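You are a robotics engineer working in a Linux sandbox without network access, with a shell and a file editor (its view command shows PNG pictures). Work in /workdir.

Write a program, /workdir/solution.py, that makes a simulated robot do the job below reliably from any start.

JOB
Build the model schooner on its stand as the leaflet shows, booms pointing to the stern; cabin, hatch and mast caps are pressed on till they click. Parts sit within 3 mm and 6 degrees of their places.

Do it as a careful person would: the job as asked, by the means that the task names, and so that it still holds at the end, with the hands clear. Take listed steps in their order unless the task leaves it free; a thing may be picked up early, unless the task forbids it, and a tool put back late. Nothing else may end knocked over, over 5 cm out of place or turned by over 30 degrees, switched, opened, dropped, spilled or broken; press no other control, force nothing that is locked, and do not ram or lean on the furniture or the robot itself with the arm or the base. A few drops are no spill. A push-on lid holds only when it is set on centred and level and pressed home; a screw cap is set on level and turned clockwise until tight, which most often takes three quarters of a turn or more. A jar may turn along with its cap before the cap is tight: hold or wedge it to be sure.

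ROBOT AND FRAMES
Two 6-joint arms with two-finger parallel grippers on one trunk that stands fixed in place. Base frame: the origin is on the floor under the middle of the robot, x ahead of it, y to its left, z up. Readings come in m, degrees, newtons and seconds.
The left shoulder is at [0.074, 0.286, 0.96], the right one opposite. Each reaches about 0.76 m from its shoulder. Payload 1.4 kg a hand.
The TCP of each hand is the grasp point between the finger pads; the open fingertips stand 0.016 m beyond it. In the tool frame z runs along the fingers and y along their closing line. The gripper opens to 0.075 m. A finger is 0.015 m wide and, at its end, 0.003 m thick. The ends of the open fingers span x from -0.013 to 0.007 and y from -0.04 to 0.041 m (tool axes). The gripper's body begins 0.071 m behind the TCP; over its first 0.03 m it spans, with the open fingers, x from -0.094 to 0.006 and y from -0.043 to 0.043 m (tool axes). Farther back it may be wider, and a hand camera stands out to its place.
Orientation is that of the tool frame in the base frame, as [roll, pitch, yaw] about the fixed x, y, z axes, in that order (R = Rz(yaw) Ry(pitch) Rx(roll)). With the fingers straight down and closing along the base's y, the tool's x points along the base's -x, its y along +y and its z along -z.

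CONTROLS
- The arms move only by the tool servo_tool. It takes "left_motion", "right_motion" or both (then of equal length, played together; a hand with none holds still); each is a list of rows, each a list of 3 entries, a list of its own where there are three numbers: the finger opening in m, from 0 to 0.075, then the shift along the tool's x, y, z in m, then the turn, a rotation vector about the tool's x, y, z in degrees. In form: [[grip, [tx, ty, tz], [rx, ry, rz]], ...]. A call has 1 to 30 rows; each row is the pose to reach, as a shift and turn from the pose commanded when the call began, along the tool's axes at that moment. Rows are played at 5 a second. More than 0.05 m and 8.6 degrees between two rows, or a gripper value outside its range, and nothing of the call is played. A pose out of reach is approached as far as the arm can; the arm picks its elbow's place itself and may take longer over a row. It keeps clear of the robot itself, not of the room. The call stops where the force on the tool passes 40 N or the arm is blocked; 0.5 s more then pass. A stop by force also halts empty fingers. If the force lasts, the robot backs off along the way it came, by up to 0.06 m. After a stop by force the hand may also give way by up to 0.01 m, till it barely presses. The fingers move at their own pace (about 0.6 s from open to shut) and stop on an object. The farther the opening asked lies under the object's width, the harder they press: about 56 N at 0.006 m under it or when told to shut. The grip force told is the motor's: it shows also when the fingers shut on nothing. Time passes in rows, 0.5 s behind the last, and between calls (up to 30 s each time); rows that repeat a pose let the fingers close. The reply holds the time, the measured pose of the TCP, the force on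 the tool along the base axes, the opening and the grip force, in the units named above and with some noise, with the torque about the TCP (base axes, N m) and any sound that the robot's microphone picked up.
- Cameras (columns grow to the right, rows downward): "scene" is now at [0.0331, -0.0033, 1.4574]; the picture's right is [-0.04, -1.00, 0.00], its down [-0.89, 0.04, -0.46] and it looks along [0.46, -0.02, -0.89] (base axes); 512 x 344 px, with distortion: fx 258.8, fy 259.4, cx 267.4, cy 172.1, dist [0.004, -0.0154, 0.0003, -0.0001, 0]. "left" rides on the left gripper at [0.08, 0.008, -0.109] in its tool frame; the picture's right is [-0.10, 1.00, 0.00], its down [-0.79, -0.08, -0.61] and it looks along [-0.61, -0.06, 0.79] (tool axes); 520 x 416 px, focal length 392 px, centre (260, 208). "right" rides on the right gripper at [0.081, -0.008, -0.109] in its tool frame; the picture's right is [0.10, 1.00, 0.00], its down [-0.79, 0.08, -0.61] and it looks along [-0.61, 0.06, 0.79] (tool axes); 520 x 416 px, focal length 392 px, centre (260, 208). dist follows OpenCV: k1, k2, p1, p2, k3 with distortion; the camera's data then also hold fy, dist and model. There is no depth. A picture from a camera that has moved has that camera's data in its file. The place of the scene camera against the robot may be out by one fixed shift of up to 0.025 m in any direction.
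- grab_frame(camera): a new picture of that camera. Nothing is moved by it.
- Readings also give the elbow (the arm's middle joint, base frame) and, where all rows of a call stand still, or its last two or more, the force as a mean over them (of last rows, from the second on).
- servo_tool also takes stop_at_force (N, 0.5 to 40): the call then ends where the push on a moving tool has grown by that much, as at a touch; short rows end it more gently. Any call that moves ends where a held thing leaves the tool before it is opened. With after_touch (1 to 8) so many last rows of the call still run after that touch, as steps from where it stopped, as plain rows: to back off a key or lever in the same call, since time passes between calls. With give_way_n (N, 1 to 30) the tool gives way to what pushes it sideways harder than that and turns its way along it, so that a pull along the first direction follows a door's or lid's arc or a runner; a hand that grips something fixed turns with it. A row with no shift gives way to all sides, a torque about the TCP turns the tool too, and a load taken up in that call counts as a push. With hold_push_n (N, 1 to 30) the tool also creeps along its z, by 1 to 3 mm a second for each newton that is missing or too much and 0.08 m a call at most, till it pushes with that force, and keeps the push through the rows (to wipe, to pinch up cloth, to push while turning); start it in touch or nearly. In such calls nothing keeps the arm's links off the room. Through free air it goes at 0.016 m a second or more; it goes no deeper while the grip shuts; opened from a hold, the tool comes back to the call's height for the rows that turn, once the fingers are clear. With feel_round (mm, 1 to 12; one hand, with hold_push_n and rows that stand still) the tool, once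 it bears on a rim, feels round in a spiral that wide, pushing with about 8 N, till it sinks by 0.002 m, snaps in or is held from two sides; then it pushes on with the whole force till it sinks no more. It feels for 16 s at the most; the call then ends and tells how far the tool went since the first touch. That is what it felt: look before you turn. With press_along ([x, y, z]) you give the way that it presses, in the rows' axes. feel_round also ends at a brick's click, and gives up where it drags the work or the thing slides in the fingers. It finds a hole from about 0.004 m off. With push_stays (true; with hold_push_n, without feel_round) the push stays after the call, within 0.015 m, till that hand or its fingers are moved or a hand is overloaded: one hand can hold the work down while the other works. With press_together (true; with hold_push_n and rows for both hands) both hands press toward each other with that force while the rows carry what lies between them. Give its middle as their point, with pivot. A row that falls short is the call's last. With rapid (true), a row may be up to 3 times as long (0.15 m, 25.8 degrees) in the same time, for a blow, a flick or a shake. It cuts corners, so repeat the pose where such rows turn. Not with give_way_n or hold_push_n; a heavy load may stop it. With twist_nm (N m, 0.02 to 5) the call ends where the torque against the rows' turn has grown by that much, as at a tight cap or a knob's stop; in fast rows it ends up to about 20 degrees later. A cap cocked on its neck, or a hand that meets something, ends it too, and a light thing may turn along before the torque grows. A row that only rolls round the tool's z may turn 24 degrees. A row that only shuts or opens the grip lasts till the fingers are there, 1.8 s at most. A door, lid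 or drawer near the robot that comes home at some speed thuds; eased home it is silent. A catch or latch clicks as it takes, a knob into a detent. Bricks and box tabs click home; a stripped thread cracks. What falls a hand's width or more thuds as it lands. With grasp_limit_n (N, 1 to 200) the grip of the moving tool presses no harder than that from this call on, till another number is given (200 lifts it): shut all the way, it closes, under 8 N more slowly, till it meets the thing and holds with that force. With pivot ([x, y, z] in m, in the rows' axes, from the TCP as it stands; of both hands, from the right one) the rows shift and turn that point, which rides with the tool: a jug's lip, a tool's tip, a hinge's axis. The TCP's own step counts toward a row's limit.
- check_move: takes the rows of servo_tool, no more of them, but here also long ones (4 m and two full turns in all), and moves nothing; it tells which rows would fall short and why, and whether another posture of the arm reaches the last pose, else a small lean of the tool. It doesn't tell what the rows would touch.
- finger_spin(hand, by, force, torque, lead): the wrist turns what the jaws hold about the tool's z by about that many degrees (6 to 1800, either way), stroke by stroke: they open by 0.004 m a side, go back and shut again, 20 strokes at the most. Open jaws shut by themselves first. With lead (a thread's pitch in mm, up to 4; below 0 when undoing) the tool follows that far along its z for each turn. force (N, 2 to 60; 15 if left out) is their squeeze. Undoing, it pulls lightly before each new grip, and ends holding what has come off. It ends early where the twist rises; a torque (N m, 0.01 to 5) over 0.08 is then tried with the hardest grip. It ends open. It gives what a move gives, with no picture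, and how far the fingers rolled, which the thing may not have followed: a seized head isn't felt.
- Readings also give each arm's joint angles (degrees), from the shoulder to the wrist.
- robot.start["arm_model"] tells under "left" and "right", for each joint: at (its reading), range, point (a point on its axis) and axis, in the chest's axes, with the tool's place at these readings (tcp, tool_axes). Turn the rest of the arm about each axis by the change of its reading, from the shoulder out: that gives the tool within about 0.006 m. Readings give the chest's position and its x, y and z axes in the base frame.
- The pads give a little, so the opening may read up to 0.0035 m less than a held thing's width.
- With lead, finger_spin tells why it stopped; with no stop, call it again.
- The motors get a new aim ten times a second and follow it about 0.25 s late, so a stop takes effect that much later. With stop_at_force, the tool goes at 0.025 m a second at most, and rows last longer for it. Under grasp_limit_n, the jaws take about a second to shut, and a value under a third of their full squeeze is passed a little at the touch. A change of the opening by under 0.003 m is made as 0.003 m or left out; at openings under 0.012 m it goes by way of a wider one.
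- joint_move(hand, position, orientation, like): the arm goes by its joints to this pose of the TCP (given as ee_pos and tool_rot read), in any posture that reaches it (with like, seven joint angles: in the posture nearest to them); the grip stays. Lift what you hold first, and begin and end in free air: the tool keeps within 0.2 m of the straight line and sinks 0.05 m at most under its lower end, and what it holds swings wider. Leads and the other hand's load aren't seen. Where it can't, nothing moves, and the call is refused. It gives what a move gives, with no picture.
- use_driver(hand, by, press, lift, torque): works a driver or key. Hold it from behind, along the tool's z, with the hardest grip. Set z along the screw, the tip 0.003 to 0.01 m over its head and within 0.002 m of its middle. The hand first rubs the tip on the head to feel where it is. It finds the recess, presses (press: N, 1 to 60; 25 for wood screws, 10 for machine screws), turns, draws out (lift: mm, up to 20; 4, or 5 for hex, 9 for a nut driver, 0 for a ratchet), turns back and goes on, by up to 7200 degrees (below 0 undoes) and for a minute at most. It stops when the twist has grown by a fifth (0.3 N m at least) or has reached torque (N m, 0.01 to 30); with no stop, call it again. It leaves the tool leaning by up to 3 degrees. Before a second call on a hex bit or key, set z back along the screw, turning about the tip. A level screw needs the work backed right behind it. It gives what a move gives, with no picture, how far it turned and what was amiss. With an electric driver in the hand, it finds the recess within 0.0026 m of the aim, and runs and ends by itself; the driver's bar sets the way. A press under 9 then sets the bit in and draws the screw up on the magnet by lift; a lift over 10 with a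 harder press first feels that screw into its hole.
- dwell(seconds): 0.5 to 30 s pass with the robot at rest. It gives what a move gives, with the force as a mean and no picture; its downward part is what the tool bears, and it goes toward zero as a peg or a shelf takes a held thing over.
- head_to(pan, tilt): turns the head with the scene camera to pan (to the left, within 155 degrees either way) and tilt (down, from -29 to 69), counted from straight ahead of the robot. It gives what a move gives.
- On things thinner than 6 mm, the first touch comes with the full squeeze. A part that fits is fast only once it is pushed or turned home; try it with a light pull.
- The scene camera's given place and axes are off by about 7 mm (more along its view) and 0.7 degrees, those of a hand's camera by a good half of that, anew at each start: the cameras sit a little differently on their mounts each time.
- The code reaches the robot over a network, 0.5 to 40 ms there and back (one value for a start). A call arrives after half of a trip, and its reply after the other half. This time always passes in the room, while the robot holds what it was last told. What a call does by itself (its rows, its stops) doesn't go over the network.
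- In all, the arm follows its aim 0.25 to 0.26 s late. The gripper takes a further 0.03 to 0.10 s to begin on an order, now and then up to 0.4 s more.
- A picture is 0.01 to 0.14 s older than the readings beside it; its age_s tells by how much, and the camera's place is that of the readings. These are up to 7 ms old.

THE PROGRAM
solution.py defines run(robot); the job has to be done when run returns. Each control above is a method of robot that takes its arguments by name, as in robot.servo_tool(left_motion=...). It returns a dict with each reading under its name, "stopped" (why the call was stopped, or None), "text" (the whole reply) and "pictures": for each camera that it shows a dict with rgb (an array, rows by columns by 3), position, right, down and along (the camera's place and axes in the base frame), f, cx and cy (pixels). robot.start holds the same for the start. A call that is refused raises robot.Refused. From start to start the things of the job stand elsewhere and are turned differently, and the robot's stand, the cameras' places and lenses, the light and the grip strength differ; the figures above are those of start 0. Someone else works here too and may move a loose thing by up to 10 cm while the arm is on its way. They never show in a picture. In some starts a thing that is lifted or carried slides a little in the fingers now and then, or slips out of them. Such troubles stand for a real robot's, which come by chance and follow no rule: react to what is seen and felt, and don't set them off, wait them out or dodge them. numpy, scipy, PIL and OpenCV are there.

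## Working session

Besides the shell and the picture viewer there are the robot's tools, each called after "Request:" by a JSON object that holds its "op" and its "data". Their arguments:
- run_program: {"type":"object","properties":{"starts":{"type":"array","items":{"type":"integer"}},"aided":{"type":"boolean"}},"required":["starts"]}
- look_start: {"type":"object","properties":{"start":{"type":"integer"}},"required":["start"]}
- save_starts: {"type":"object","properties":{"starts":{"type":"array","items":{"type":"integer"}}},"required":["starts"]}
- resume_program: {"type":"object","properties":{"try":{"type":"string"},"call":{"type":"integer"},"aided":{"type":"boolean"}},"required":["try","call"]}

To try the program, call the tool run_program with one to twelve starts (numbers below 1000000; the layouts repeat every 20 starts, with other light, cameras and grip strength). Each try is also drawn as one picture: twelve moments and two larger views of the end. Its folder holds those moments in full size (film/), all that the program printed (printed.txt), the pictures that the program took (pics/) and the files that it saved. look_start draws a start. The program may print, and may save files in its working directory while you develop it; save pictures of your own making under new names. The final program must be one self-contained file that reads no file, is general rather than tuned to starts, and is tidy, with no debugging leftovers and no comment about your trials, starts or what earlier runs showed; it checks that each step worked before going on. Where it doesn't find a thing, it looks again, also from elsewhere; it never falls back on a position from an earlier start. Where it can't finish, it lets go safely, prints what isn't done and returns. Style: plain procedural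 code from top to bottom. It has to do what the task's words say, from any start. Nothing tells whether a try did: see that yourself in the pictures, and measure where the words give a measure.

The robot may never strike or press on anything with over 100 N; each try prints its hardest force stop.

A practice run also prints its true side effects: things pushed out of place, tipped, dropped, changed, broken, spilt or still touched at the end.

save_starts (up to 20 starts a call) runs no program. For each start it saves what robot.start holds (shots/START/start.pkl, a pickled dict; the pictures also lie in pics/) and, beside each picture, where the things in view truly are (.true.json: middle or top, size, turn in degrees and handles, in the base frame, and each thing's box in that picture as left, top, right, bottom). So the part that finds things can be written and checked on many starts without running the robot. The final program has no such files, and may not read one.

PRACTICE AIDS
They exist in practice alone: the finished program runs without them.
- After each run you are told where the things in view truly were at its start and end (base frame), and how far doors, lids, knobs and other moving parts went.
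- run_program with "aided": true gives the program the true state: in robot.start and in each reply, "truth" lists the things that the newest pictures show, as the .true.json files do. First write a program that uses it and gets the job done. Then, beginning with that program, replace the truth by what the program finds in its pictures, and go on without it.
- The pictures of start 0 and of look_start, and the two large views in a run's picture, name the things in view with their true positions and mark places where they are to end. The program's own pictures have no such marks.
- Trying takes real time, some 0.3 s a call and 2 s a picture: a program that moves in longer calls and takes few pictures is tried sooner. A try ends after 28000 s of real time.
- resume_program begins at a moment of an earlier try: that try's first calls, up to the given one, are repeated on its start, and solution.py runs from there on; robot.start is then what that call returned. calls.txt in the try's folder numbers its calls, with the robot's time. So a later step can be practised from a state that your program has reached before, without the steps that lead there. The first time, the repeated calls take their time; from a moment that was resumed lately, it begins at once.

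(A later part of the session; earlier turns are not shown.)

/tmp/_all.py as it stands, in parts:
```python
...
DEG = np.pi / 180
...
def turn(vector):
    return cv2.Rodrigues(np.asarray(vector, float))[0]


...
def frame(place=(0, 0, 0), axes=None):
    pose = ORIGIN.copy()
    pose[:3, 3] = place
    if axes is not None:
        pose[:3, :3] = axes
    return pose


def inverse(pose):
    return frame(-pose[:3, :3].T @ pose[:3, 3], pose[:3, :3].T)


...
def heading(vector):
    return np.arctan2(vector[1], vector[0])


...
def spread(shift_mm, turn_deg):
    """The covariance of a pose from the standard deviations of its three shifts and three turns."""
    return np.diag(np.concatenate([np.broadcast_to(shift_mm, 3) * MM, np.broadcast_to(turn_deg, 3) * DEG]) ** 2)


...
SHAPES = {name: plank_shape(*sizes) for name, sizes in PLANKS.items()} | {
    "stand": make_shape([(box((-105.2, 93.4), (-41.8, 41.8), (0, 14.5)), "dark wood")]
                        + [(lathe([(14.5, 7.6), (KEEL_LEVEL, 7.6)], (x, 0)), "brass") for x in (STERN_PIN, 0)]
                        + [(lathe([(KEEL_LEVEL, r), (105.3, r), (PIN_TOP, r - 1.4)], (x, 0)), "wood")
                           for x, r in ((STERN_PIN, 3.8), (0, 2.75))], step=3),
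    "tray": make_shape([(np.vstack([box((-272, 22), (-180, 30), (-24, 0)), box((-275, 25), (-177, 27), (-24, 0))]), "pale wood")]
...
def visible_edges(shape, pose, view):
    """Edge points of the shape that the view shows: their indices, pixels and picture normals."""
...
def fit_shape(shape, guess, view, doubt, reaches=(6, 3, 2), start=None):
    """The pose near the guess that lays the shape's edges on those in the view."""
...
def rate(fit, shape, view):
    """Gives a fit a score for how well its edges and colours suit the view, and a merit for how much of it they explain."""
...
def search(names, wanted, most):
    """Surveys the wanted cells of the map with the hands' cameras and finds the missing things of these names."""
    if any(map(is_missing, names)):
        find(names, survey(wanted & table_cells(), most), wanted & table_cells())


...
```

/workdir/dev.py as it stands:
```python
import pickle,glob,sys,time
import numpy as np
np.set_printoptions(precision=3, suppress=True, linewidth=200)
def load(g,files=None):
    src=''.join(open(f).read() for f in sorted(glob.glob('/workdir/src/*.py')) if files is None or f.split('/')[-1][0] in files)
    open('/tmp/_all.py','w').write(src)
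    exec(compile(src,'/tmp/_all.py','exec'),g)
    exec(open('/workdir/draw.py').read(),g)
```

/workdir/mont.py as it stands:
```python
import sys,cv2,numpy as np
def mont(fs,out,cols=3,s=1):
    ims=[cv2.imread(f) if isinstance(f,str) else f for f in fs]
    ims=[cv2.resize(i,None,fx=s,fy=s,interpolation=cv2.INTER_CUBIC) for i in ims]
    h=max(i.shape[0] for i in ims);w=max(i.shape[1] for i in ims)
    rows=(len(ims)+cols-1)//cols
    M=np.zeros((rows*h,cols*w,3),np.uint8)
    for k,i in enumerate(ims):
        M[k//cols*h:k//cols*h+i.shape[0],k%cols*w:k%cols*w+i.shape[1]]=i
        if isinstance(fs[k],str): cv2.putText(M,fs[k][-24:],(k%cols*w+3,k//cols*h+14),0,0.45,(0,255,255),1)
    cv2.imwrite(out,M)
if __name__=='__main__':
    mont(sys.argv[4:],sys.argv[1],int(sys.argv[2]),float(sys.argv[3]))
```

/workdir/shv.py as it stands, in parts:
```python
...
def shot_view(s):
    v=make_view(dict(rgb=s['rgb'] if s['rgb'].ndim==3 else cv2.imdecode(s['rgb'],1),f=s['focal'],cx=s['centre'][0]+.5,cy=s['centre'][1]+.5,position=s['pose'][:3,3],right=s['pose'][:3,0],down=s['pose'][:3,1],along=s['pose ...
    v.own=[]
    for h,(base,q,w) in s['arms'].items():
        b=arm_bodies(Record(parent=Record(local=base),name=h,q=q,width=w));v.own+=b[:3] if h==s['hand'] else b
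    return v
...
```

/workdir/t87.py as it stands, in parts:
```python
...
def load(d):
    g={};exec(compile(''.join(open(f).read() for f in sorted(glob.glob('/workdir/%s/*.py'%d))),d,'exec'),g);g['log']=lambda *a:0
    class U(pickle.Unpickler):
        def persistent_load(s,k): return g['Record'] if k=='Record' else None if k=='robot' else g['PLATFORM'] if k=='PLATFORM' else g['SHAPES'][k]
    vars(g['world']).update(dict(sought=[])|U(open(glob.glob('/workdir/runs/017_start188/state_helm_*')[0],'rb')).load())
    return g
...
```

View /workdir/v/a.png

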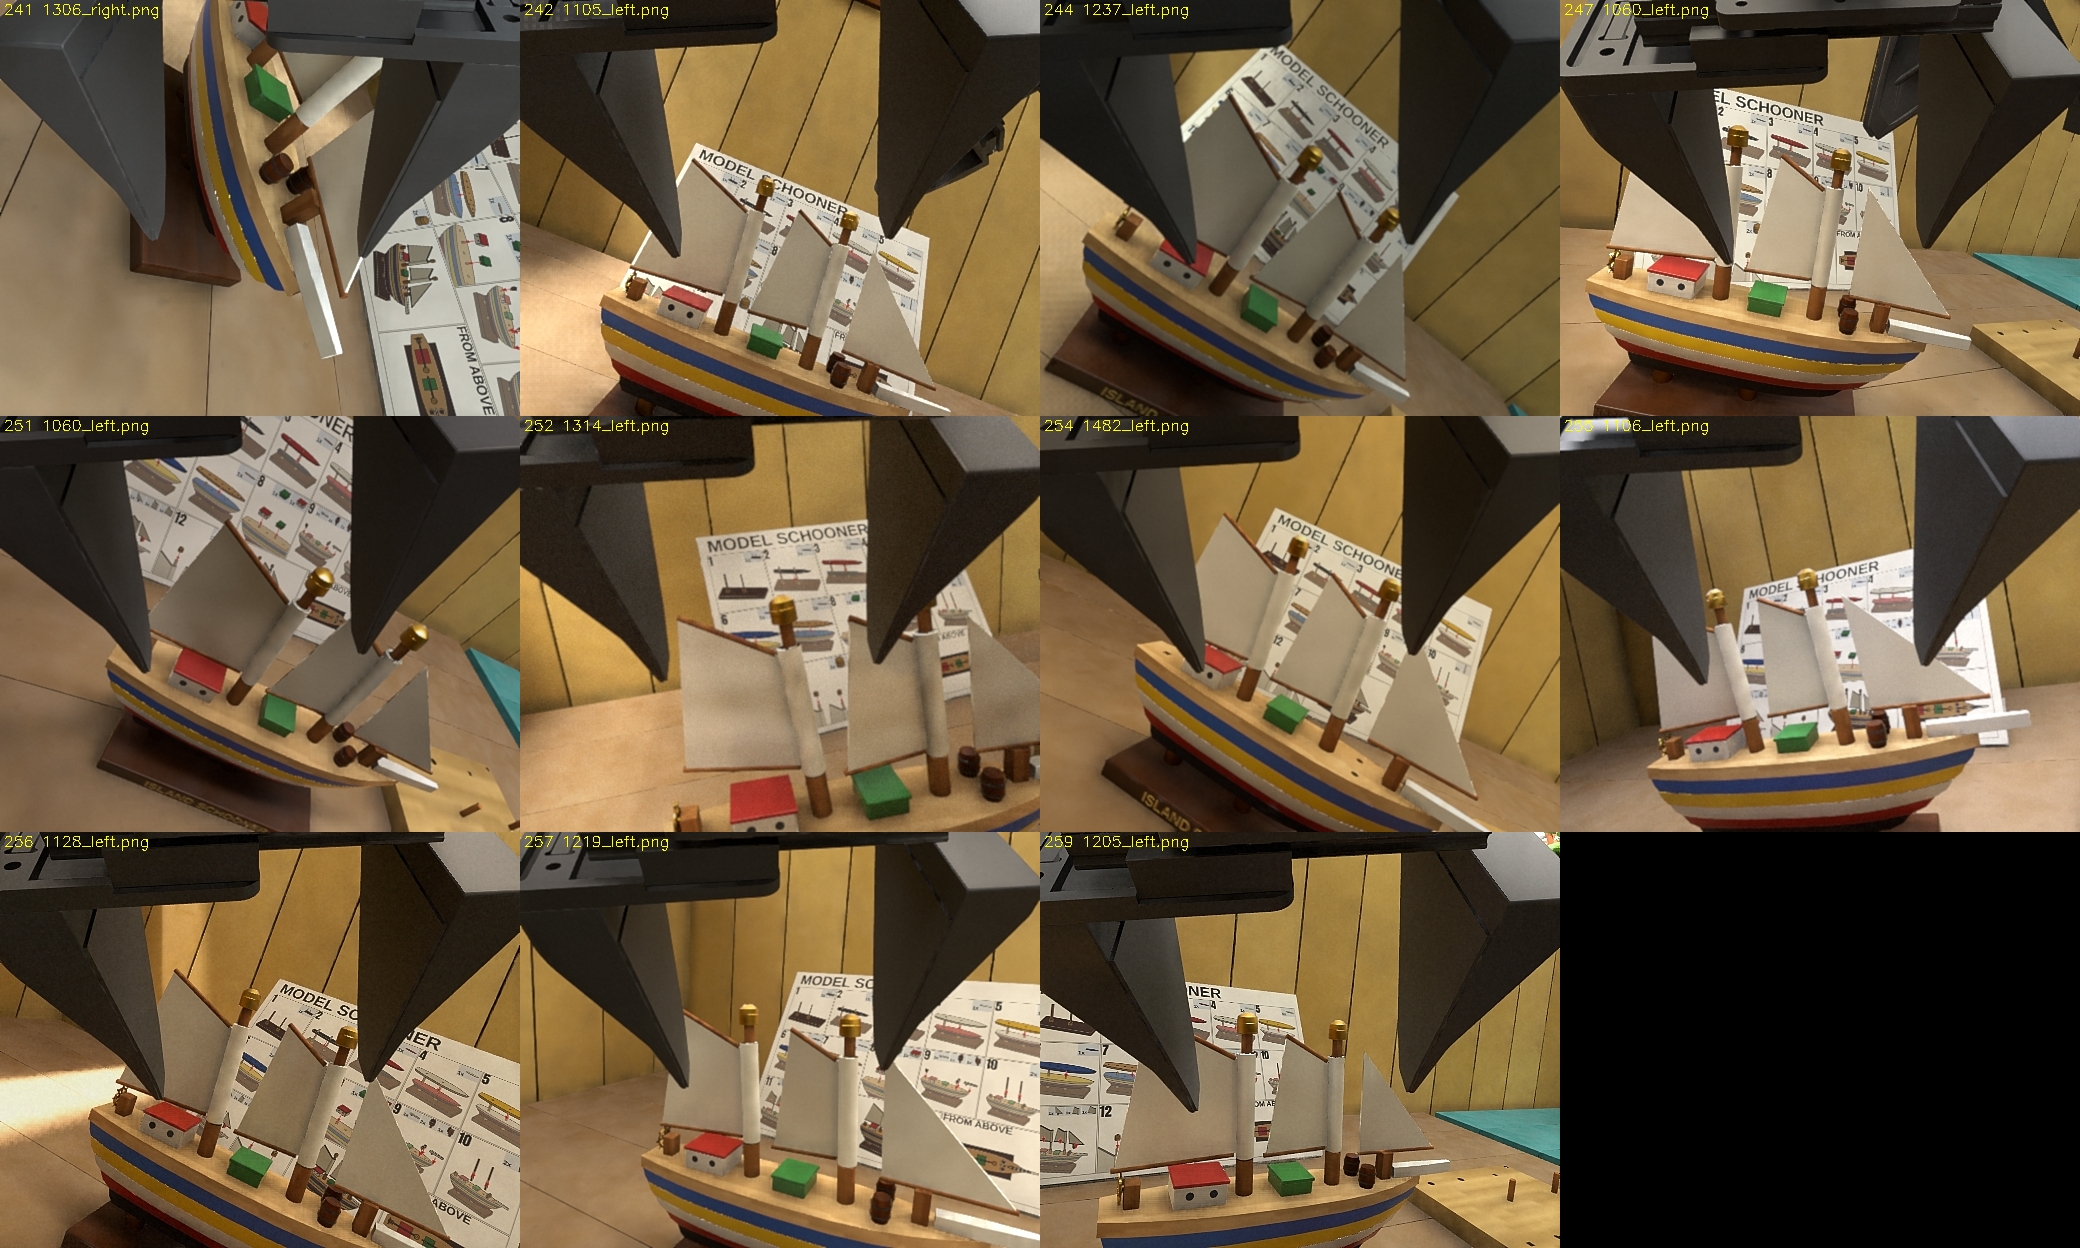

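```bash
cd /workdir && cat shv.py; grep -n "marks" $(grep -l "def overlay" *.py) | head
```

```text
"""shv.py RUN scale cols n[:half] ...  -> v/a.png (overlay of the believed state on logged pictures)"""
import dev;dev.load(globals());from dev import *
from mont import mont
def shot_view(s):
    v=make_view(dict(rgb=s['rgb'] if s['rgb'].ndim==3 else cv2.imdecode(s['rgb'],1),f=s['focal'],cx=s['centre'][0]+.5,cy=s['centre'][1]+.5,position=s['pose'][:3,3],right=s['pose'][:3,0],down=s['pose'][:3,1],along=s['pose'][:3,2]))
    v.own=[]
    for h,(base,q,w) in s['arms'].items():
        b=arm_bodies(Record(parent=Record(local=base),name=h,q=q,width=w));v.own+=b[:3] if h==s['hand'] else b
    return v
def draw(s,scale,half=None,bare=False):
    v=shot_view(s);T=[(SHAPES[n],p,m) for n,p,m in s['things']];main=[t for t in T if t[2]] or T[:1]
    crop=None
    if half: c=np.clip(project(v,carry(main[0][1],main[0][0].centre*(.3 if main[0][0].radius>.04 else 1))),half,v.size-half);crop=(c[0]-half,c[1]-half,c[0]+half,c[1]+half)
    im=overlay(v,[],scale,crop,flip=False);x0,y0=(int(crop[0]),int(crop[1])) if crop else (0,0)
    for t in ([] if bare else T):
        v.blockers=v.own+[u[:2] for u in T if u is not t]
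        for p in (visible_edges(t[0],t[1],v).pixels-(x0,y0)+.5)*scale-.5: cv2.circle(im,(int(p[0]*8),int(p[1]*8)),7,(0,255,0) if t[2] else (255,0,255),-1,cv2.LINE_AA,3)
    if s['hand']!='scene': im=np.ascontiguousarray(im[::-1,::-1])
    cv2.putText(im,'%d %s %s'%(s['n'],s['what'],s['thing']),(3,12),0,.42,(0,255,255),1);return im
if __name__=='__main__':
    ims=[];scale=float(sys.argv[1]);cols=int(sys.argv[2])
    for a in sys.argv[3:]:
        if '_start' in a: S={s['n']:s for s in pickle.load(open('runs/'+a+'/shots.pkl','rb'))};continue
        n,*h=a.rstrip('b').split(':');ims.append(draw(S[int(n)],scale,int(h[0]) if h else None,a.endswith('b')))
    mont(ims,'v/a.png',cols)
```

```bash
cd /workdir && sed -i "s/^    v.own=\[\]/    v.own=[];v.rgb=cv2.imdecode(s['rgb'],1)/" shv.py && python shv.py 0.9 4 024_start263 311 312 316 318 319 320 321 322
```

```text
(no output)
```

View /workdir/v/a.png

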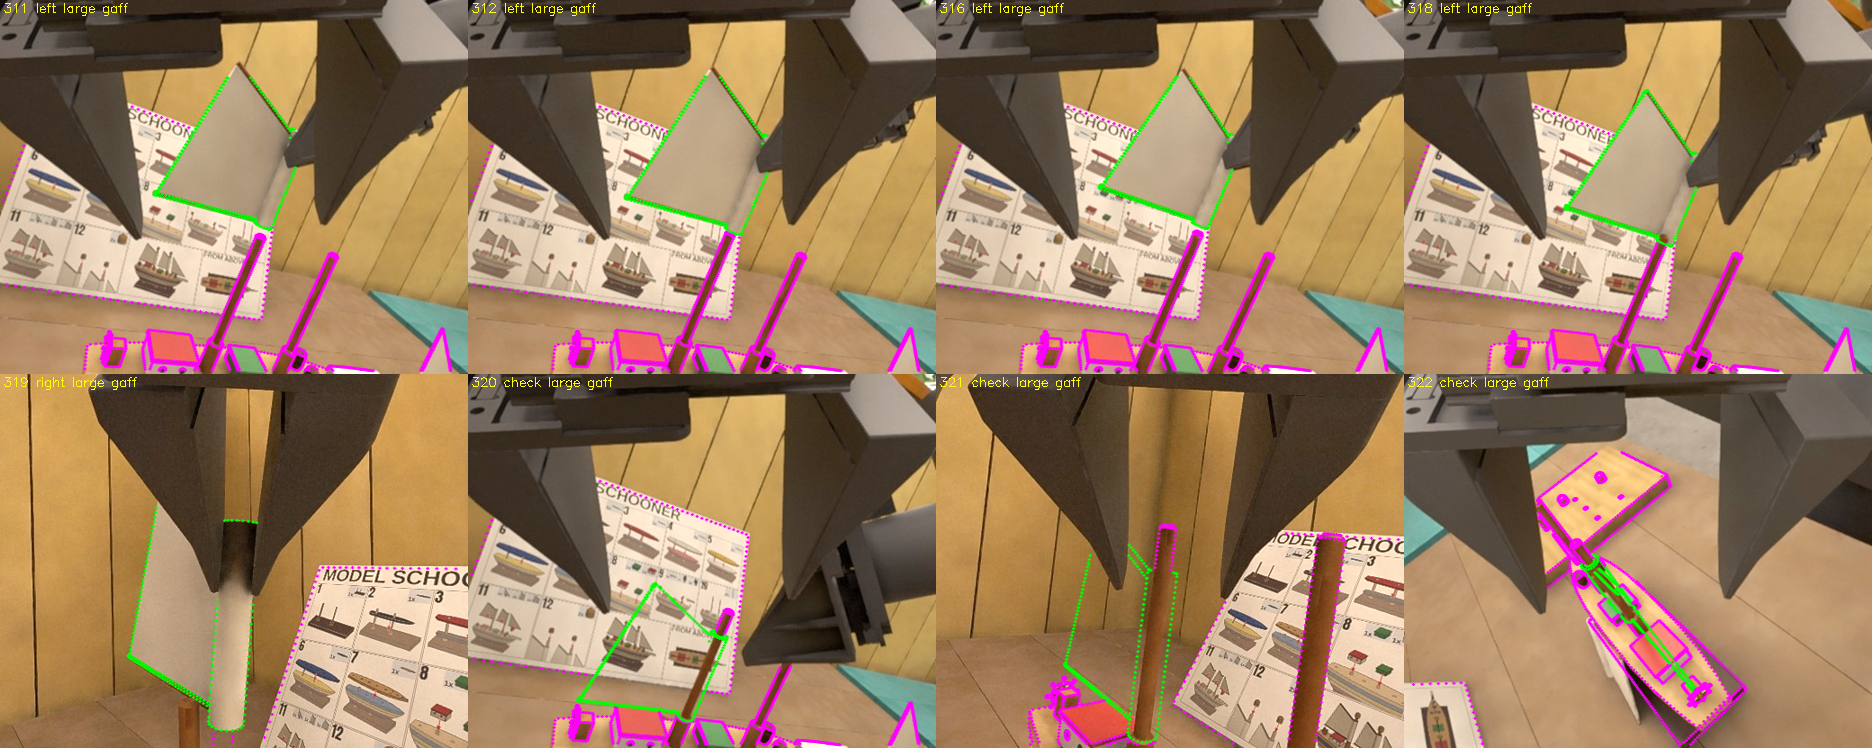

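```bash
cd /workdir && grep -h "adjust" runs/01[789]_*/printed.txt runs/02[04]_*/printed.txt | awk '{print $3,$4}' | sort | uniq -c; grep -A9 "adjust bowsprit" runs/01[789]_*/printed.txt runs/02[04]_*/printed.txt | cut -c6-140 | head -40; cat > t121.py <<'E'
"""independent yaw of a seated part against the deck in each logged picture"""
import sys
from shv import *
import re
def yaw_series(run,name,seat):
    S=pickle.load(open('runs/'+run+'/shots.pkl','rb'));txt=open('runs/'+run+'/printed.txt').read()
    marks=[];n=0
    for l in txt.split('\n'):
        m=re.search(r'#(\d+)',l)
        if m:n=int(m.group(1))
        if 'FITTED' in l: marks.append((n,l.split('FITTED ')[1]))
    n0=[n for n,s in marks if s==seat][0];out={}
    for s in S:
        if s['n']<n0-1 or s['hand']=='scene':continue
        T=[(k,SHAPES[k],p) for k,p,m in s['things']];me=[t for t in T if t[0]==name]
        if not me: continue
        me=me[0];deck=[t for t in T if t[0]=='deck'][0]
        v=shot_view(s);v.blockers=v.own+[t[1:] for t in T if t is not me]
        if visible_edges(me[1],me[2],v).weights.sum()<40: continue
        D=spread((.5,.5,.5),(.7,.7,8))
        fits=[rate(fit_shape(me[1],me[2],v,D,(4,3,2),me[2]@frame(axes=turn(Z*a*DEG))),me[1],v) for a in(-5,0,5)]
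        f=max(fits,key=lambda f:f.score);sd=np.linalg.inv(f.information+np.linalg.inv(D))[5,5]**.5/DEG
        if f.score>.7 and sd<1.0:
            st=next((b for a,b in marks if a>=s['n']),'end')
            out.setdefault(st,[]).append('%.0f'%(heading((inverse(deck[2])@f.pose)[:3,0])/DEG))
    print(run,' | '.join(k[:9]+' '+','.join(v) for k,v in out.items()),'| believed %.1f'%(heading((inverse(deck[2])@me[2])[:3,0])/DEG))
for r in sys.argv[2:]: yaw_series(r,sys.argv[1],sys.argv[1])
E
export OMP_NUM_THREADS=1 OPENBLAS_NUM_THREADS=1; python t121.py bowsprit $(ls runs | grep ^024)
```

```text
      1 bowsprit left
      1 bowsprit right
      5 cap left
      2 cap right
      1 hatch left
     11 helm left
      1 helm right
      1 jib right
     38 large gaff
      1 red plank
     15 small gaff
018_start216/printed.txt:1829 adjust bowsprit right [5.5 0.9]
018_start216/printed.txt-1842   #298 hover bowspr 0.71/1.05/90 s18 n7 err [ 4  0 -1]
018_start216/printed.txt-1845   #299 hover bowspr 0.69/1.04/85 s2 n6 err [ 4  0 -1]
018_start216/printed.txt-1848   grip miss [0.2 0.8 0.2]
018_start216/printed.txt-1849   width 8.6 of 9.5 moved [-0.2 -0.7 -0.1]
018_start216/printed.txt-1851   down 0 [ 1.   0.1 -0.8]
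018_start216/printed.txt-1855   #300 check bowspr 0.60/0.95/86 s2 deck 0.56/0.84/66 s1 n7 err [ 3 -1  0]
018_start216/printed.txt-1860   #301 check bowspr 0.75/1.03/130 s3 deck 0.61/0.90/70 s1 n11 err [ 3 -1  0]
018_start216/printed.txt-1860   seat bowsprit [ 0.1  0.2  0.   0.  -0.5 -1.3] true [ 3.1 -1.1 -0.1] yaw -2 tilt 0
018_start216/printed.txt-1860 FITTED bowsprit

019_start228/printed.txt:2995 adjust bowsprit left [1.9 5.1]
019_start228/printed.txt-3008   #541 hover bowspr 0.61/0.89/64 s2 n6 bad yellow white  err [-4 -5  0]
019_start228/printed.txt-3010   #542 hover bowspr 0.60/0.89/61 s1 n6 bad yellow tray err [-4 -5  0]
019_start228/printed.txt-3014   grip miss [1.  0.1 2.3]
019_start228/printed.txt-3016   grip miss [ 0.1 -1.   0.7]
019_start228/printed.txt-3017   width 9.2 of 9.9 moved [ 0.3  0.5 -0.3]
019_start228/printed.txt-3020   down 0 [ 0.   0.3 -1.4]
019_start228/printed.txt-3024   slipped bowsprit None 0.89 1.0 [ 0.1 -0.   0.2  0.2  0.4  0.1]
019_start228/printed.txt-3024   #543 check bowspr 0.71/1.00/66 s2 deck unseen n6 bad yellow white  err [-5 -6  0]
019_start228/printed.txt-3034   #544 check bowspr 0.58/0.93/133 s3 deck 0.62/0.88/64 s2 n15 err [-5 -6  0]
024_start260 bowsprit -1,-1 | port cask -1,0,-0,-0,-0,-1,-0 | starboard 0,0,0,-0,1 | foremast 1,1,1,1,0,1,1,1 | small gaf 1,1,1,1 | jib 1,1 | large gaf 3,3,1 | end 3,3 | believed 2.4
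024_start263 bowsprit 1 | port cask 0,1,1,0,1,0,0,1,0 | starboard 0,0,0,-5,1 | foremast 1,0,0,-0,2 | end 2,-3,-2,2,2,2,2,2,1,1,2,1,2,1,2,1,1,2,2 | believed 1.2
024_start265 bowsprit -1 | port cask 0,-1,-1,-2,-1,-1,-1,-1 | starboard -0,-1,-0,-1 | main mast -1,-1,-1,-2,-1 | foremast 1,6,5,-0,4 | large gaf -0,-0,0,-1 | small gaf 0 | jib 2,-0,1,1,1,-0,1,-0,0,0,1,0,-1,0,-0,2,2,0,2,0,2,0,-6,0,-6,0,2,0,1,0,-5,0,0,1,0,-0,1,0,-6,1,-7,0 | fore cap 1,1 | end 0,0 | believed 0.3
024_start266 bowsprit 1,0 | port cask -1,1,1,-1,0,2,0,-1 | starboard 0,0,0,0,0,2,0,3,1 | main mast 1,0,0,-2 | foremast 1 | large gaf -4,0,0,0,0,0,0 | small gaf 0,4,-6,-7 | jib -8,-7,6 | fore cap -5,-5,-4,-4,-4,-5,-4 | believed -0.5
024_start268 bowsprit -0,1 | port cask -0,1,0,1,1,0,0,0,1,-0,0,0,0 | starboard 1,1,-0,-1,-0,1,0 | main mast 1,1,1,1,1,1,1 | foremast 0,1,0,1 | jib 3,4,3,1,3,4,4,4,3,3,3,4,6,4,5,4,5,3,5,3,1,1,1,1,-0 | end 0 | believed 0.4
024_start269 bowsprit 1,1 | port cask 2,2,2,2,2,2,3,2,-0,3 | starboard 2,1,2,2,2,2 | foremast 2,2,2,2,2,2 | jib 4,3,3,3,3,3,4,2,3,2,1,3,3,4,3,4,3 | large gaf 4,4 | end 4,5 | believed 4.1
024_start270 bowsprit -0 | port cask -0,4,4,-0,1,0 | starboard -0,1,1,1,2,0 | foremast 1,1,1,1,1,1 | small gaf -3,2,2,1,1,1,1,1 | jib 1,1,-0,2,4,4,2,1 | end 1 | believed 1.2
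024_start272 bowsprit 0 | port cask 1,1,1,1,1,1,1 | starboard 1,1,1,2,1 | main mast 1,1,1,1,1 | foremast 1,0,2 | small gaf 0,0 | jib 4,3,3,2,3,3,3,3 | end 3,2 | believed 2.2
024_start273 bowsprit -0 | port cask -1,-0,-1,-1,-1,-0,-1,-0,-0,-1 | starboard -0,-1,-0,-0,1 | main mast 0,-0,-0,-0,-0,-0,-0 | foremast 1,1,1,2,1,2,1,1,1,1,1 | large gaf 1,0,1,-1,1,1 | jib 2,2,1,1,2,1,2,1,1 | end 0,1 | believed 0.7
024_start274 bowsprit -0,-1 | port cask -0,-2,-2,-1,-2,-2,-8,-1,-1 | starboard -2,-1,-1,3,-1,-1,-1,3 | main mast -3 | foremast -1,-1,-1,-1,-1,-0 | large gaf -0,2,2,2 | jib 1,1,1,0,1,2 | fore cap 1 | end 2 | believed 1.3
024_start278 bowsprit 1 | port cask 1,1,1,1,1,1 | starboard 2,0,-0,1,1 | main mast 1 | foremast 1,1,1,2,2,2,2 | large gaf 3,3 | small gaf 3 | jib 4,3,3,3,3,6,4,4 | main cap -1,4,4 | end 4,3 | believed 3.1
```

```bash
cd /workdir && ls && wc -l src/* && cat src/j_main.py
```

```text
__pycache__
again.py
build.sh
bun2.py
bun3.py
bun4.py
bundle.py
cal1.py
cal2.py
cal3.py
cl.py
dev.py
devlog.py
diag.py
draw.py
dry.sh
dry_solution.py
ds.sh
e1.py
e2.py
e3.py
e_tmp.py
ed.py
ends.py
ev2.py
exp.py
exp2.py
exp3.py
exp4.py
exp5.py
exp6.py
exp7.py
exp8.py
extra_models.py
fake.py
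fake0.py
fake1.py
fin.py
fitg.py
jl.py
kin.py
kin_test.py
lg.py
lib0.py
lint.py
model.py
mont.py
moves.py
oracle.py
pd.py
pics
pk.py
rect.py
rep.py
replay.py
rot.py
rp.py
runs
seg.sh
sh.py
short.py
shots
show.py
shv.py
sl.py
solution.py
src
src_v1
src_v2
src_v3
src_v4
src_v5
src_v6
src_v7
src_v8
src_v9
st.py
start0
summ.py
t1.py
t10.py
t100.py
t101.py
t102.py
t103.py
t104.py
t105.py
t106.py
t11.py
t12.py
t120.py
t121.py
t13.py
t14.py
t15.py
t16.py
t17.py
t18.py
t19.py
t2.py
t20.py
t21.py
t22.py
t23.py
t24.py
t25.py
t26.py
t27.py
t28.py
t29.py
t3.py
t30.py
t31.py
t32.py
t33.py
t34.py
t35.py
t36.py
t37.py
t4.py
t40.py
t41.py
t42.py
t43.py
t44.py
t45.py
t46.py
t5.py
t50.py
t51.py
t52.py
t6.py
t60.py
t61.py
t62.py
t7.py
t70.py
t71.py
t72.py
t73.py
t74.py
t75.py
t76.py
t77.py
t78.py
t79.py
t8.py
t80.py
t81.py
t82.py
t83.py
t84.py
t85.py
t86.py
t87.py
t88.py
t89.py
t9.py
t90.py
t91.py
t92.py
t93.py
t94.py
t95.py
t96.py
t97.py
top.py
tr.py
tx.py
upto.py
v
wmap.py
   229 src/a_geom.py
   123 src/b_parts.py
    88 src/c_arm.py
   210 src/d_vision.py
   368 src/e_world.py
   352 src/f_motion.py
   288 src/g_find.py
   493 src/h_plan.py
   475 src/i_work.py
   473 src/j_main.py
  3099 total
# ---------------------------------------------------------------- keeping track of things

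TRIES = 24
SMALL = ("large gaff", "cabin", "hatch", "bowsprit", "cap", "cask", "helm", "mast", "jib", "small gaff")
EASEL = make_shape([(np.vstack([box((0, 200), (-212, 212), (0,)), box((135, 200), (-235, 235), (275,))]), "black")], step=10)


def slab(xs, ys, top, pose=np.eye(4)):
    """A block that stands on the table, given in metres."""
    return block(np.divide(xs, MM), np.divide(ys, MM), (700, top / MM), 60), pose


def keep_high(height):
    """Keeps the hands that high over the tray's top everywhere, while not all things are known."""
    world.fixtures["unseen"] = slab((0.15, 0.9), (-0.7, 0.7), TRAY_TOP + height)


def rope_off(things, margin=0.1):
    """Keeps the hands out of where these things may have got to."""
    corners = np.vstack([carry(pose, shape.corners) for shape, pose in placed(things)])
    (x, y, _), (far_x, far_y, _) = corners.min(0) - margin, corners.max(0) + margin
    tall = is_missing("stand") or any(thing.name == "stand" for thing in things)
    world.fixtures["unseen"] = slab((x, far_x), (y, far_y), TRAY_TOP + (0.11 if tall else 0.015))


def note_walls():
    """The leaflet stands on a strut before the wall; at each side, another wall or table may begin just beyond the things."""
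    sideways = np.concatenate([carry(pose_of(thing), thing.shape.corners)[:, 1] for thing in world.things] + [(-0.5, 0.45)])
    world.fixtures["left"] = slab((0, 0.9), sideways.max() + (0.02, 0.1), 1.4)
    world.fixtures["right"] = slab((0, 0.9), sideways.min() - (0.2, 0.12), 0.9)
    world.fixtures["back"] = slab((0.68, 0.9), (-0.7, 0.7), 1.3)
    for leaflet in named("leaflet"):
        world.fixtures["easel"] = EASEL, pose_of(leaflet)
        world.fixtures["back"] = slab((0.15, 0.25), (-0.9, 0.9), 1.4, shifted(pose_of(leaflet), -Z * pose_of(leaflet)[2, 3]))


def table_cells():
    """The cells of the map where a part may lie."""
    places = MAP.places.reshape(-1, 3) + Z * 0.01
    free = (places[:, 0] > 0.17) & (places[:, 1] > -0.66)
    for shape, pose in (world.fixtures["left"], world.fixtures["back"]) if named("leaflet") else ():
        free &= clearance(shape, carry(inverse(pose), places)) > -0.05 * (shape is world.fixtures["left"][0])
    free = free.reshape(MAP.size[::-1])
    return free & ~cells_near(named("leaflet"), 0) if named("leaflet") else free


def look_from_the_head():
    """Finds the big things in a picture of the whole table."""
    world.robot.head_to(pan=0, tilt=62)
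    view = scene_picture()
    for name in filter(is_missing, BIG):
        for fit in candidates([view], name, MAP.places[..., 0] > 0.17)[:1]:
            log("  scene", name, round(fit.score, 2))  #D
            if fit.score > 0.75:
                pose = resting(name, turn(Z * heading(fit.pose[:3, 0])), carry(fit.pose, SHAPES[name].centre) * (1, 1, 0) + Z * TABLE)
                thing = add_thing(name, pose, spread((40, 40, 0.1), (0.05, 0.05, 5)))
                learn(thing, view.camera, *evidence(fit, pose, spread(1.5, 1)))
                aim_view(view)
    view.fits = {}; say("scene", None, view)  #D


def stock_tray():
    """The kit comes with the masts, the jib and the small gaff in their places on the tray; later views check that."""
    for name in ("mast", "jib", "small gaff"):
        for place in tray_stations(name):
            if is_missing(name):
                add_thing(name, place.local, spread((0.6, 0.6, 0.2), (0.7, 0.7, 0.1 if name == "mast" else 3)), place.parent, place)


def confirm(thing):
    """Looks for a thing where it was last seen, from up to three sides. Returns whether it is there."""
    earlier, laden = [], any(other.parent is thing for other in world.things)
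    slip = (thing, spread((40, 40, 0.1), (0.1, 0.1, 12)), frame(middle_of(thing))) if laden and thing.name == "stand" else shove_of(thing)
    for _ in range(2 + laden):
        arm = go_to_see([thing], middle_of(thing), 0.2 + (1.3 + laden) * min(thing.shape.radius, 0.12), earlier)
        if arm:
            view = look(arm, slip)
            say("confirm", thing, view)  #D
            earlier.append(view.pose[:3, 3])
            if lies_otherwise(view, thing):
                break
            if shows(view, thing) and view.fits[thing].score > 0.55:
                thing.confirmed = True
                return True
    return False


def search(names, wanted, most):
    """Surveys the wanted cells of the map with the hands' cameras and finds the missing things of these names."""
    if any(map(is_missing, names)):
        find(names, survey(wanted & table_cells(), most), wanted & table_cells())


def search_everywhere(names):
    keep_high(0.11 if is_missing("stand") or is_missing("large gaff") else 0.015)
    search(names, MAP.places[..., 0] < 0.8, 7)
    del world.fixtures["unseen"]
    world.sought = [name for name in (*world.sought, *names) if is_missing(name)]


def look_round():
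    """Calibrates the cameras and finds the kit, with the hands high till all tall things are known."""
    note_walls()
    keep_high(0.13)
    for arm in world.arms.values():
        park(arm)
        calibrate_mount(arm)
    look_from_the_head()
    stock_tray()
    note_walls()
    views = []
    for arm in world.arms.values():
        plain = [thing for thing in world.things if thing.name in BIG[:4]]
        for thing in sorted(plain, key=lambda thing: norm(middle_of(thing) - arm.parent.local[:3, 3]))[:3]:
            if go_to_see([thing], middle_of(thing), 0.38, arms=[arm]):
                views.append(study(calibrate_mount(arm)))
                say("lock", thing, views[-1])  #D
        park(arm)
    kit = [thing for thing in world.things if thing.name != "leaflet"]
    wanted = table_cells() & (cells_near(kit, 0.15) if len(kit) > 8 else True)
    views += survey(wanted, 6)
    for thing in list(world.things):
        if thing.name != "leaflet" and thing in world.things and not any(shows(view, thing) for view in views) and not confirm(thing):
            forget(thing)
    lacked_tray, world.lost = is_missing("tray"), []
    find(BIG, views, wanted)
    if lacked_tray:
        stock_tray()
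    note_walls()
    for tray in named("tray"):
        find(["large gaff"], views, cells_near([tray], 0))
    find(["large gaff"], views, wanted)
    if not is_missing("large gaff"):
        keep_high(0.015)
    find(SMALL[1:], views, wanted)
    search_everywhere(BIG + SMALL)
    note_walls()
    report_things(); dump_world('world.pkl')  #D


def note_loss(thing):
    """A held thing has left the fingers: it has slid home if it was on a pin or in a hole, else it has to be found again."""
    thing.misses = 2
    let_go(thing, thing.socket)
    if not thing.socket:
        forget(thing)


def take_stock():
    """Frees a held part, and looks again for all that isn't where it was."""
    world.fixtures.pop("unseen", None)
    for load in filter(None, map(load_of, world.arms.values())):
        if has_slipped(load):
            note_loss(load)
        elif load.socket and load.clicked:
            let_go(load, load.socket)
        elif load.socket:
            lift(load)
    doubted = [thing for thing in world.things if (thing.misses >= 2 or thing.upset) and thing.parent not in world.arms.values()
               and (is_loose(thing) or thing.name == "stand")]
    for arm in world.arms.values() if doubted or world.lost else ():
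        park(arm)
    for thing in doubted:
        rope_off([thing])
        if thing.upset or (thing.misses >= 2 and not confirm(thing)):
            if world.fitted and thing.name == "stand":
                raise Trouble("the stand isn't where it was")
            forget(thing)
    while world.lost:
        lost = world.lost.pop()
        rope_off([lost])
        search([lost.name], cells_near([lost], 0.13), 2)
        if is_missing(lost.name) and middle_of(lost)[2] < TRAY_TOP + 0.03:
            inspect(lost.name, lost.local)
        search_everywhere([lost.name])
        report_things()  #D
    world.fixtures.pop("unseen", None)


def need(name):
    """The loose things of this name; they are looked for if none is known."""
    for _ in range(2):
        things = [thing for thing in named(name) if thing not in world.fitted.values()]
        if things:
            return things
        search_everywhere([name])
    raise Trouble("the %s can't be found" % name)


# ---------------------------------------------------------------- making room

def neighbours_of(thing, distance):
    """The loose things within that distance, the nearest first."""
    gaps = {other: apart(*placed([other, thing]), distance) for other in world.things if other is not thing and is_loose(other)}
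    return sorted((other for other in gaps if gaps[other] < distance), key=gaps.get)


def lies_on(other, thing):
    """Whether lifting the thing would lift the other one too."""
    return not other.socket and not thing.socket and middle_of(other)[2] > middle_of(thing)[2] - 0.02 and apart(
        (thing.shape, shifted(pose_of(thing), Z * 0.006)), *placed([other]), 0.01) < min(0, apart(*placed([thing, other]), 0.01) - MM)


def drag_shifts(thing, others):
    """The shifts by which a thing could be dragged if these others were gone, the most promising first."""
    pose, options = shifted(pose_of(thing), Z * 0.003), []
    around = boxed([(placed(other for other in world.things if other is not thing and other not in others), 0)])
    on_table = carry(pose, thing.shape.corners)[:, 2].min() < TABLE + 0.008
    for angle, length in itertools.product(np.arange(12) * np.pi / 6, (0.03, 0.06, 0.1, 0.14, 0.19)[:5 if on_table else 1]):
        shift = turn(Z * angle) @ X * length
        rooms = [gap([(thing.shape, shifted(pose, shift * share))], around, 0.03, floor=0) for share in np.linspace(0, 1, 6)]
        place = middle_of(thing) + shift
        if min(rooms[1:]) > min(rooms[0], 0.005) - 0.5 * MM and (world.table @ (*place[:2], 1)).max() < -0.01:
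            options.append((remoteness(place) + 0.5 * length - 1.5 * rooms[-1], len(options), shift))
    return [shift for _, _, shift in sorted(options)] if not thing.socket and ("gaff" not in thing.name or pose[2, 2] < 0.5) else []


def make_room(thing, patience):
    """Takes the first step of the easiest way to a grip on a thing: a neighbour is put away, or the thing is dragged or put elsewhere."""
    pose, others = pose_of(thing), [other for other in neighbours_of(thing, 0.25) if not lies_on(thing, other)]
    grip = easiest_grip(thing, pose, others)
    least, gone, room, pull = grip.cost + 2 * world.failures * (not grip.gone), grip.gone, grip.bodies, None
    for shift in drag_shifts(thing, others)[:12]:
        path = [(thing.shape, shifted(pose, shift * share + Z * 0.003)) for share in (0.25, 0.5, 0.75, 1)]
        swept = in_the_path(path, others)
        cost = (1.5 if thing.name in PLANKS else 13 if thing.name in ROUND else 8) + 10 * norm(shift)
        plan = cost + bother_of(swept) < least and (plan_drag(thing, shift, swept) or plan_drag(thing, shift, others))
        if plan:
            path += bodies_along(*plan, (0, shift / 2, shift, way_off(plan[1])), 0)
            swept, later = in_the_path(path, others), easiest_grip(thing, shifted(pose, shift), others)
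            nearer = remoteness(middle_of(thing)) - remoteness(middle_of(thing) + shift)
            cost += min(later.cost, 40 - 100 * nearer if nearer > 0.01 else np.inf) + bother_of(set(swept) - set(later.gone))
            if cost < least:
                least, gone, room, pull = cost, swept, path + later.bodies, (shift, plan)
    log("  room", thing.name, round(least, 1), [other.name for other in gone], pull and pull[0] * 1000)  #D
    world.reserved = world.reserved + room if patience < 1 else room
    if gone:
        put_away(min(gone, key=lambda other: middle_of(other)[0]), patience)
    elif pull:
        drag(thing, *pull)
    elif np.isfinite(least):
        log("snatch", thing.name, grip.arm.name, grip.lines, round(grip.width * 1000), np.arcsin((pose @ grip.spin @ grip.grip)[2, :3]) / DEG)  #D
        pick_up(thing, grip)
        if not grip.lines.any():
            bring_near(thing, pose[:3, :3])
    elif is_loose(thing):
        lose_track(thing)


def bring_near(thing, rest):
    """Sets a thing that is held anyhow down in a handy place, with the same side up as before, to be looked at anew."""
    world.reserved = []
    transfer(thing, [station(each.local, cost=each.cost + 30 * remoteness(each.local[:3, 3]), final=True)
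                     for each in free_stations(thing, 120, [rest])])
    lose_track(thing)


def set_aside(thing):
    """Puts a held thing down anywhere; if the fingers let it lie in no other way, it is set down to topple over."""
    start, tilted = [station(pose_of(thing))], [DOWN @ turn(Y * angle * DEG) @ thing.local[:3, :3] for angle in (0, 20, -20)]
    places = [place for place in spare_stations(thing, 80) if not (place.depth and thing.upset)]
    if plan_route(thing, start + places, 1):
        return transfer(thing, places)
    world.reserved = []
    for overlap, height, rests in itertools.product((0, 0.02), (0, 0.005, 0.012, 0.025), ((), tilted)):
        places = [station(shifted(each.local, Z * height), cost=each.cost, final=True) for each in free_stations(thing, 80, rests)]
        plan = plan_route(thing, start + places, 1, overlap=overlap)
        if plan:
            thing.out = plan.out
            return put_down(thing, plan.to)
    raise Trouble("there is no place to put the %s down" % thing.name)


def put_away(thing, patience):
    if thing.parent in world.arms.values():
        return set_aside(thing)
    move(thing, spare_stations(thing, 40), patience)


def move(thing, stations, patience=2):
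    """Transfers a thing; what lies on it goes first, and room is made if there is no way or the grips keep failing."""
    for load in filter(None, map(load_of, world.arms.values())):
        if load is not thing:
            set_aside(load)
    for other in neighbours_of(thing, 0.004) if patience else ():
        if lies_on(other, thing):
            log("  burden", other.name)  #D
            put_away(other, patience - 1)
    try:
        if patience and world.failures % 4 == 3:
            world.failures += 1
            raise NoRoute("the grips on the %s keep failing" % thing.name)
        return transfer(thing, stations)
    except NoRoute:
        if thing.parent in world.arms.values():
            set_aside(thing)
        elif patience:
            make_room(thing, patience - 1)
        raise


# ---------------------------------------------------------------- the job

def choose_site():
    """Where to build: athwart the robot, well within the reach of both arms, with little to clear away."""
    need("tray")
    stand = need("stand")[0]
    world.table = ConvexHull(np.vstack([carry(pose_of(thing), thing.shape.corners)[:, :2] for thing in world.things])).equations
    now = *pose_of(stand)[:2, 3], heading(pose_of(stand)[:3, 0]) / DEG
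    sites, scale = np.vstack([now, *world.tried, world.random.uniform((0.36, -0.15, -120), (0.53, 0.3, -65), (1500, 3))]), (0.05, 0.08, 25)
    costs = lengths((sites - (0.42, 0, -95)) / scale) ** 2 + 1.5 * (np.arange(len(sites)) > 0)
    costs += sum(0.7 * np.exp(-lengths((sites - tried) / scale) ** 2) for tried in world.tried[2:])
    least = np.inf
    for cost, (x, y, yaw) in sorted(zip(costs, sites.tolist())):
        site = frame((x, y, TABLE), turn(Z * yaw * DEG))
        for thing in world.things:
            if cost < least and thing is not stand and in_the_yard(thing.name, pose_of(thing), site):
                cost += 100 if not is_loose(thing) or thing.socket else 4 if thing.name in PLANKS else 2 if thing.name == "helm" else 1.2
        if cost < least:
            least, best, world.site = cost, (x, y, yaw), site
    world.tried.append(best)
    log("site", world.site[:2, 3] * 1000, round(heading(world.site[:, 0]) / DEG), round(least, 1))  #D


def clear_the_yard(but=None):
    for thing in list(world.things):
        if is_loose(thing) and thing is not but and not thing.socket and in_the_yard(thing.name, pose_of(thing), world.site, 0.7):
            put_away(thing, 2)


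def place_the_stand():
    choose_site()
    stand, place = need("stand")[0], station(world.site, final=True)
    if stand.parent or np.any(np.greater(error_of(stand, place), (0.02, 10 * DEG))):
        clear_the_yard()
        move(stand, [place])
    world.site = pose_of(stand)


def is_within(thing, place):
    """Whether a part is well within what is asked; a gaff also must not have pulled its mast over to one side."""
    if "gaff" in thing.name and abs(place.parent.local[1, 2]) > 3 * DEG:
        return False
    return np.all(np.less(error_of(thing, place), (2.3 * MM, 4.6 * DEG)))


def is_seated(thing, place, eyes):
    """Looks from two sides, and from more if they disagree, whether a part sits as it should."""
    earlier, votes = [], 0
    for eye in [*eyes, None, None, None]:
        if abs(votes) < 2:
            eye = eye or go_to_see([thing], middle_of(thing), 0.2 + thing.shape.radius, earlier)
        if abs(votes) < 2 and eye:
            view = look(eye, *ship_slips(), shove_of(thing))
            say("check", thing, view, place.parent)  #D
            earlier.append(view.pose[:3, 3])
            votes += shows(view, thing) - int(lacks(view, thing))
    thing.misses = 0 if votes > 0 else 2
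    report_seat(thing, place)  #D
    if height_over(thing, place) < -MM:
        settle(thing, place)
    return votes > 0 and is_within(thing, place)


def look_on_the_seat(seat):
    """Looks whether a part that has been lost has fallen into its seat."""
    place = seat_stations(seat)[0]
    thing = add_thing(SEATS[seat][0], place.local, spread(0.3, 1), place.parent, place)
    if not is_seated(thing, place, []) or not confirm(thing):
        world.things.remove(thing)


def fit_part(seat):
    """Brings a part to its seat, or goes on with one that is partly there, and checks it."""
    if seat == "keel" and not any(keel.socket for keel in named(seat)) and error_of(need("stand")[0], station(world.site))[0] > 0.03:
        place_the_stand()
    stations = seat_stations(seat)
    place, world.site = stations[0], pose_of(named("stand")[0])
    if all(thing in world.fitted.values() for thing in named(SEATS[seat][0])):
        look_on_the_seat(seat)
    thing = min(need(SEATS[seat][0]), key=lambda thing: (thing.parent not in world.arms.values(), beside(thing, place)))
    if not is_in_line(thing, place):
        clear_the_yard(thing)
        for jib in named("jib") if seat == "bowsprit" else ():
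            if jib.parent is place.parent:
                world.fitted.pop("jib", None)
                put_away(jib, 2)
        eyes = move(thing, stations)
    elif thing.name in CLICKING and not thing.clicked and error_of(thing, place)[1] < 4.6 * DEG:
        eyes = press_on(thing)
    else:
        eyes = [] if is_within(thing, place) else adjust(thing, place)
    if not is_seated(thing, place, eyes):
        raise Trouble("the %s doesn't sit as it should" % seat)
    if thing.name in CLICKING and not thing.clicked:
        raise Trouble("the %s hasn't clicked" % seat)
    settle(thing, place)
    world.fitted[seat], world.reserved = thing, []
    log("FITTED", seat)  #D


def open_seats():
    return [seat for seat in SEATS if seat not in world.fitted]


def fittings():
    """The fitted parts that a jolt can throw out or turn, by their seats."""
    return {seat: part for seat, part in world.fitted.items() if part.name not in (*PLANKS, "mast")}


def check_seats(seats):
    """What has come out of place in these seats counts as not fitted again."""
    for seat in seats:
        if seat in world.fitted and not is_seated(world.fitted[seat], seat_stations(seat)[0], []):
            log("UNFITTED", seat)  #D
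            del world.fitted[seat]


def check_the_ship():
    """Looks the ship over from both sides, and closely at each part that doesn't plainly sit as it should."""
    for part in fittings().values():
        loosen(part, spread((0.2, 0.2, 0.7), (0.3, 0.3, 5 if "gaff" in part.name else 1)))
    rig, views = [world.fitted[seat] for seat in ("deck", "main mast", "foremast")], []
    for arm in world.arms.values():
        if go_to_see(rig, middle_of(rig[0]) + Z * 0.05, 0.34, [view.pose[:3, 3] for view in views], arms=[arm]):
            views.append(look(arm, *ship_slips()))
            say("ship", world.fitted["deck"], views[-1])  #D
    for seat, part in fittings().items():
        if part.name in CLICKING and not part.clicked:
            del world.fitted[seat]
        elif not any(shows(view, part) and view.fits[part].score > 0.6 for view in views) or not is_within(part, seat_stations(seat)[0]):
            check_seats([seat])


def persist(step, *arguments):
    """Does a step; after trouble it takes stock and tries again."""
    for _ in range(TRIES):
        try:
            take_stock()
            return step(*arguments)
        except Exception as trouble:
            print("Trouble:", trouble)
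            log("TROUBLE", "" if isinstance(trouble, Trouble) else "CRASH " + _tb.format_exc()[-700:])  #D
    raise Trouble("a step has failed again and again")


def empty_hands():
    for arm in world.arms.values():
        if load_of(arm):
            set_aside(load_of(arm))
    for arm in world.arms.values():
        park(arm)


def run(robot):
    begin(robot)
    try:
        persist(look_round)
        persist(place_the_stand)
        for _ in range(2 * len(SEATS)):
            persist(fit_part, open_seats()[0])
            persist(check_seats, [seat for seat, part in fittings().items() if part.misses >= 2])
            if not open_seats():
                persist(check_the_ship)
            if not open_seats():
                break
    except Trouble as trouble:
        print("Giving up:", trouble)
    try:
        persist(empty_hands)
    except Trouble:
        print("The hands couldn't be cleared.")
    print("Not done: " + ", ".join(open_seats()) if open_seats() else "The schooner is built.")
```

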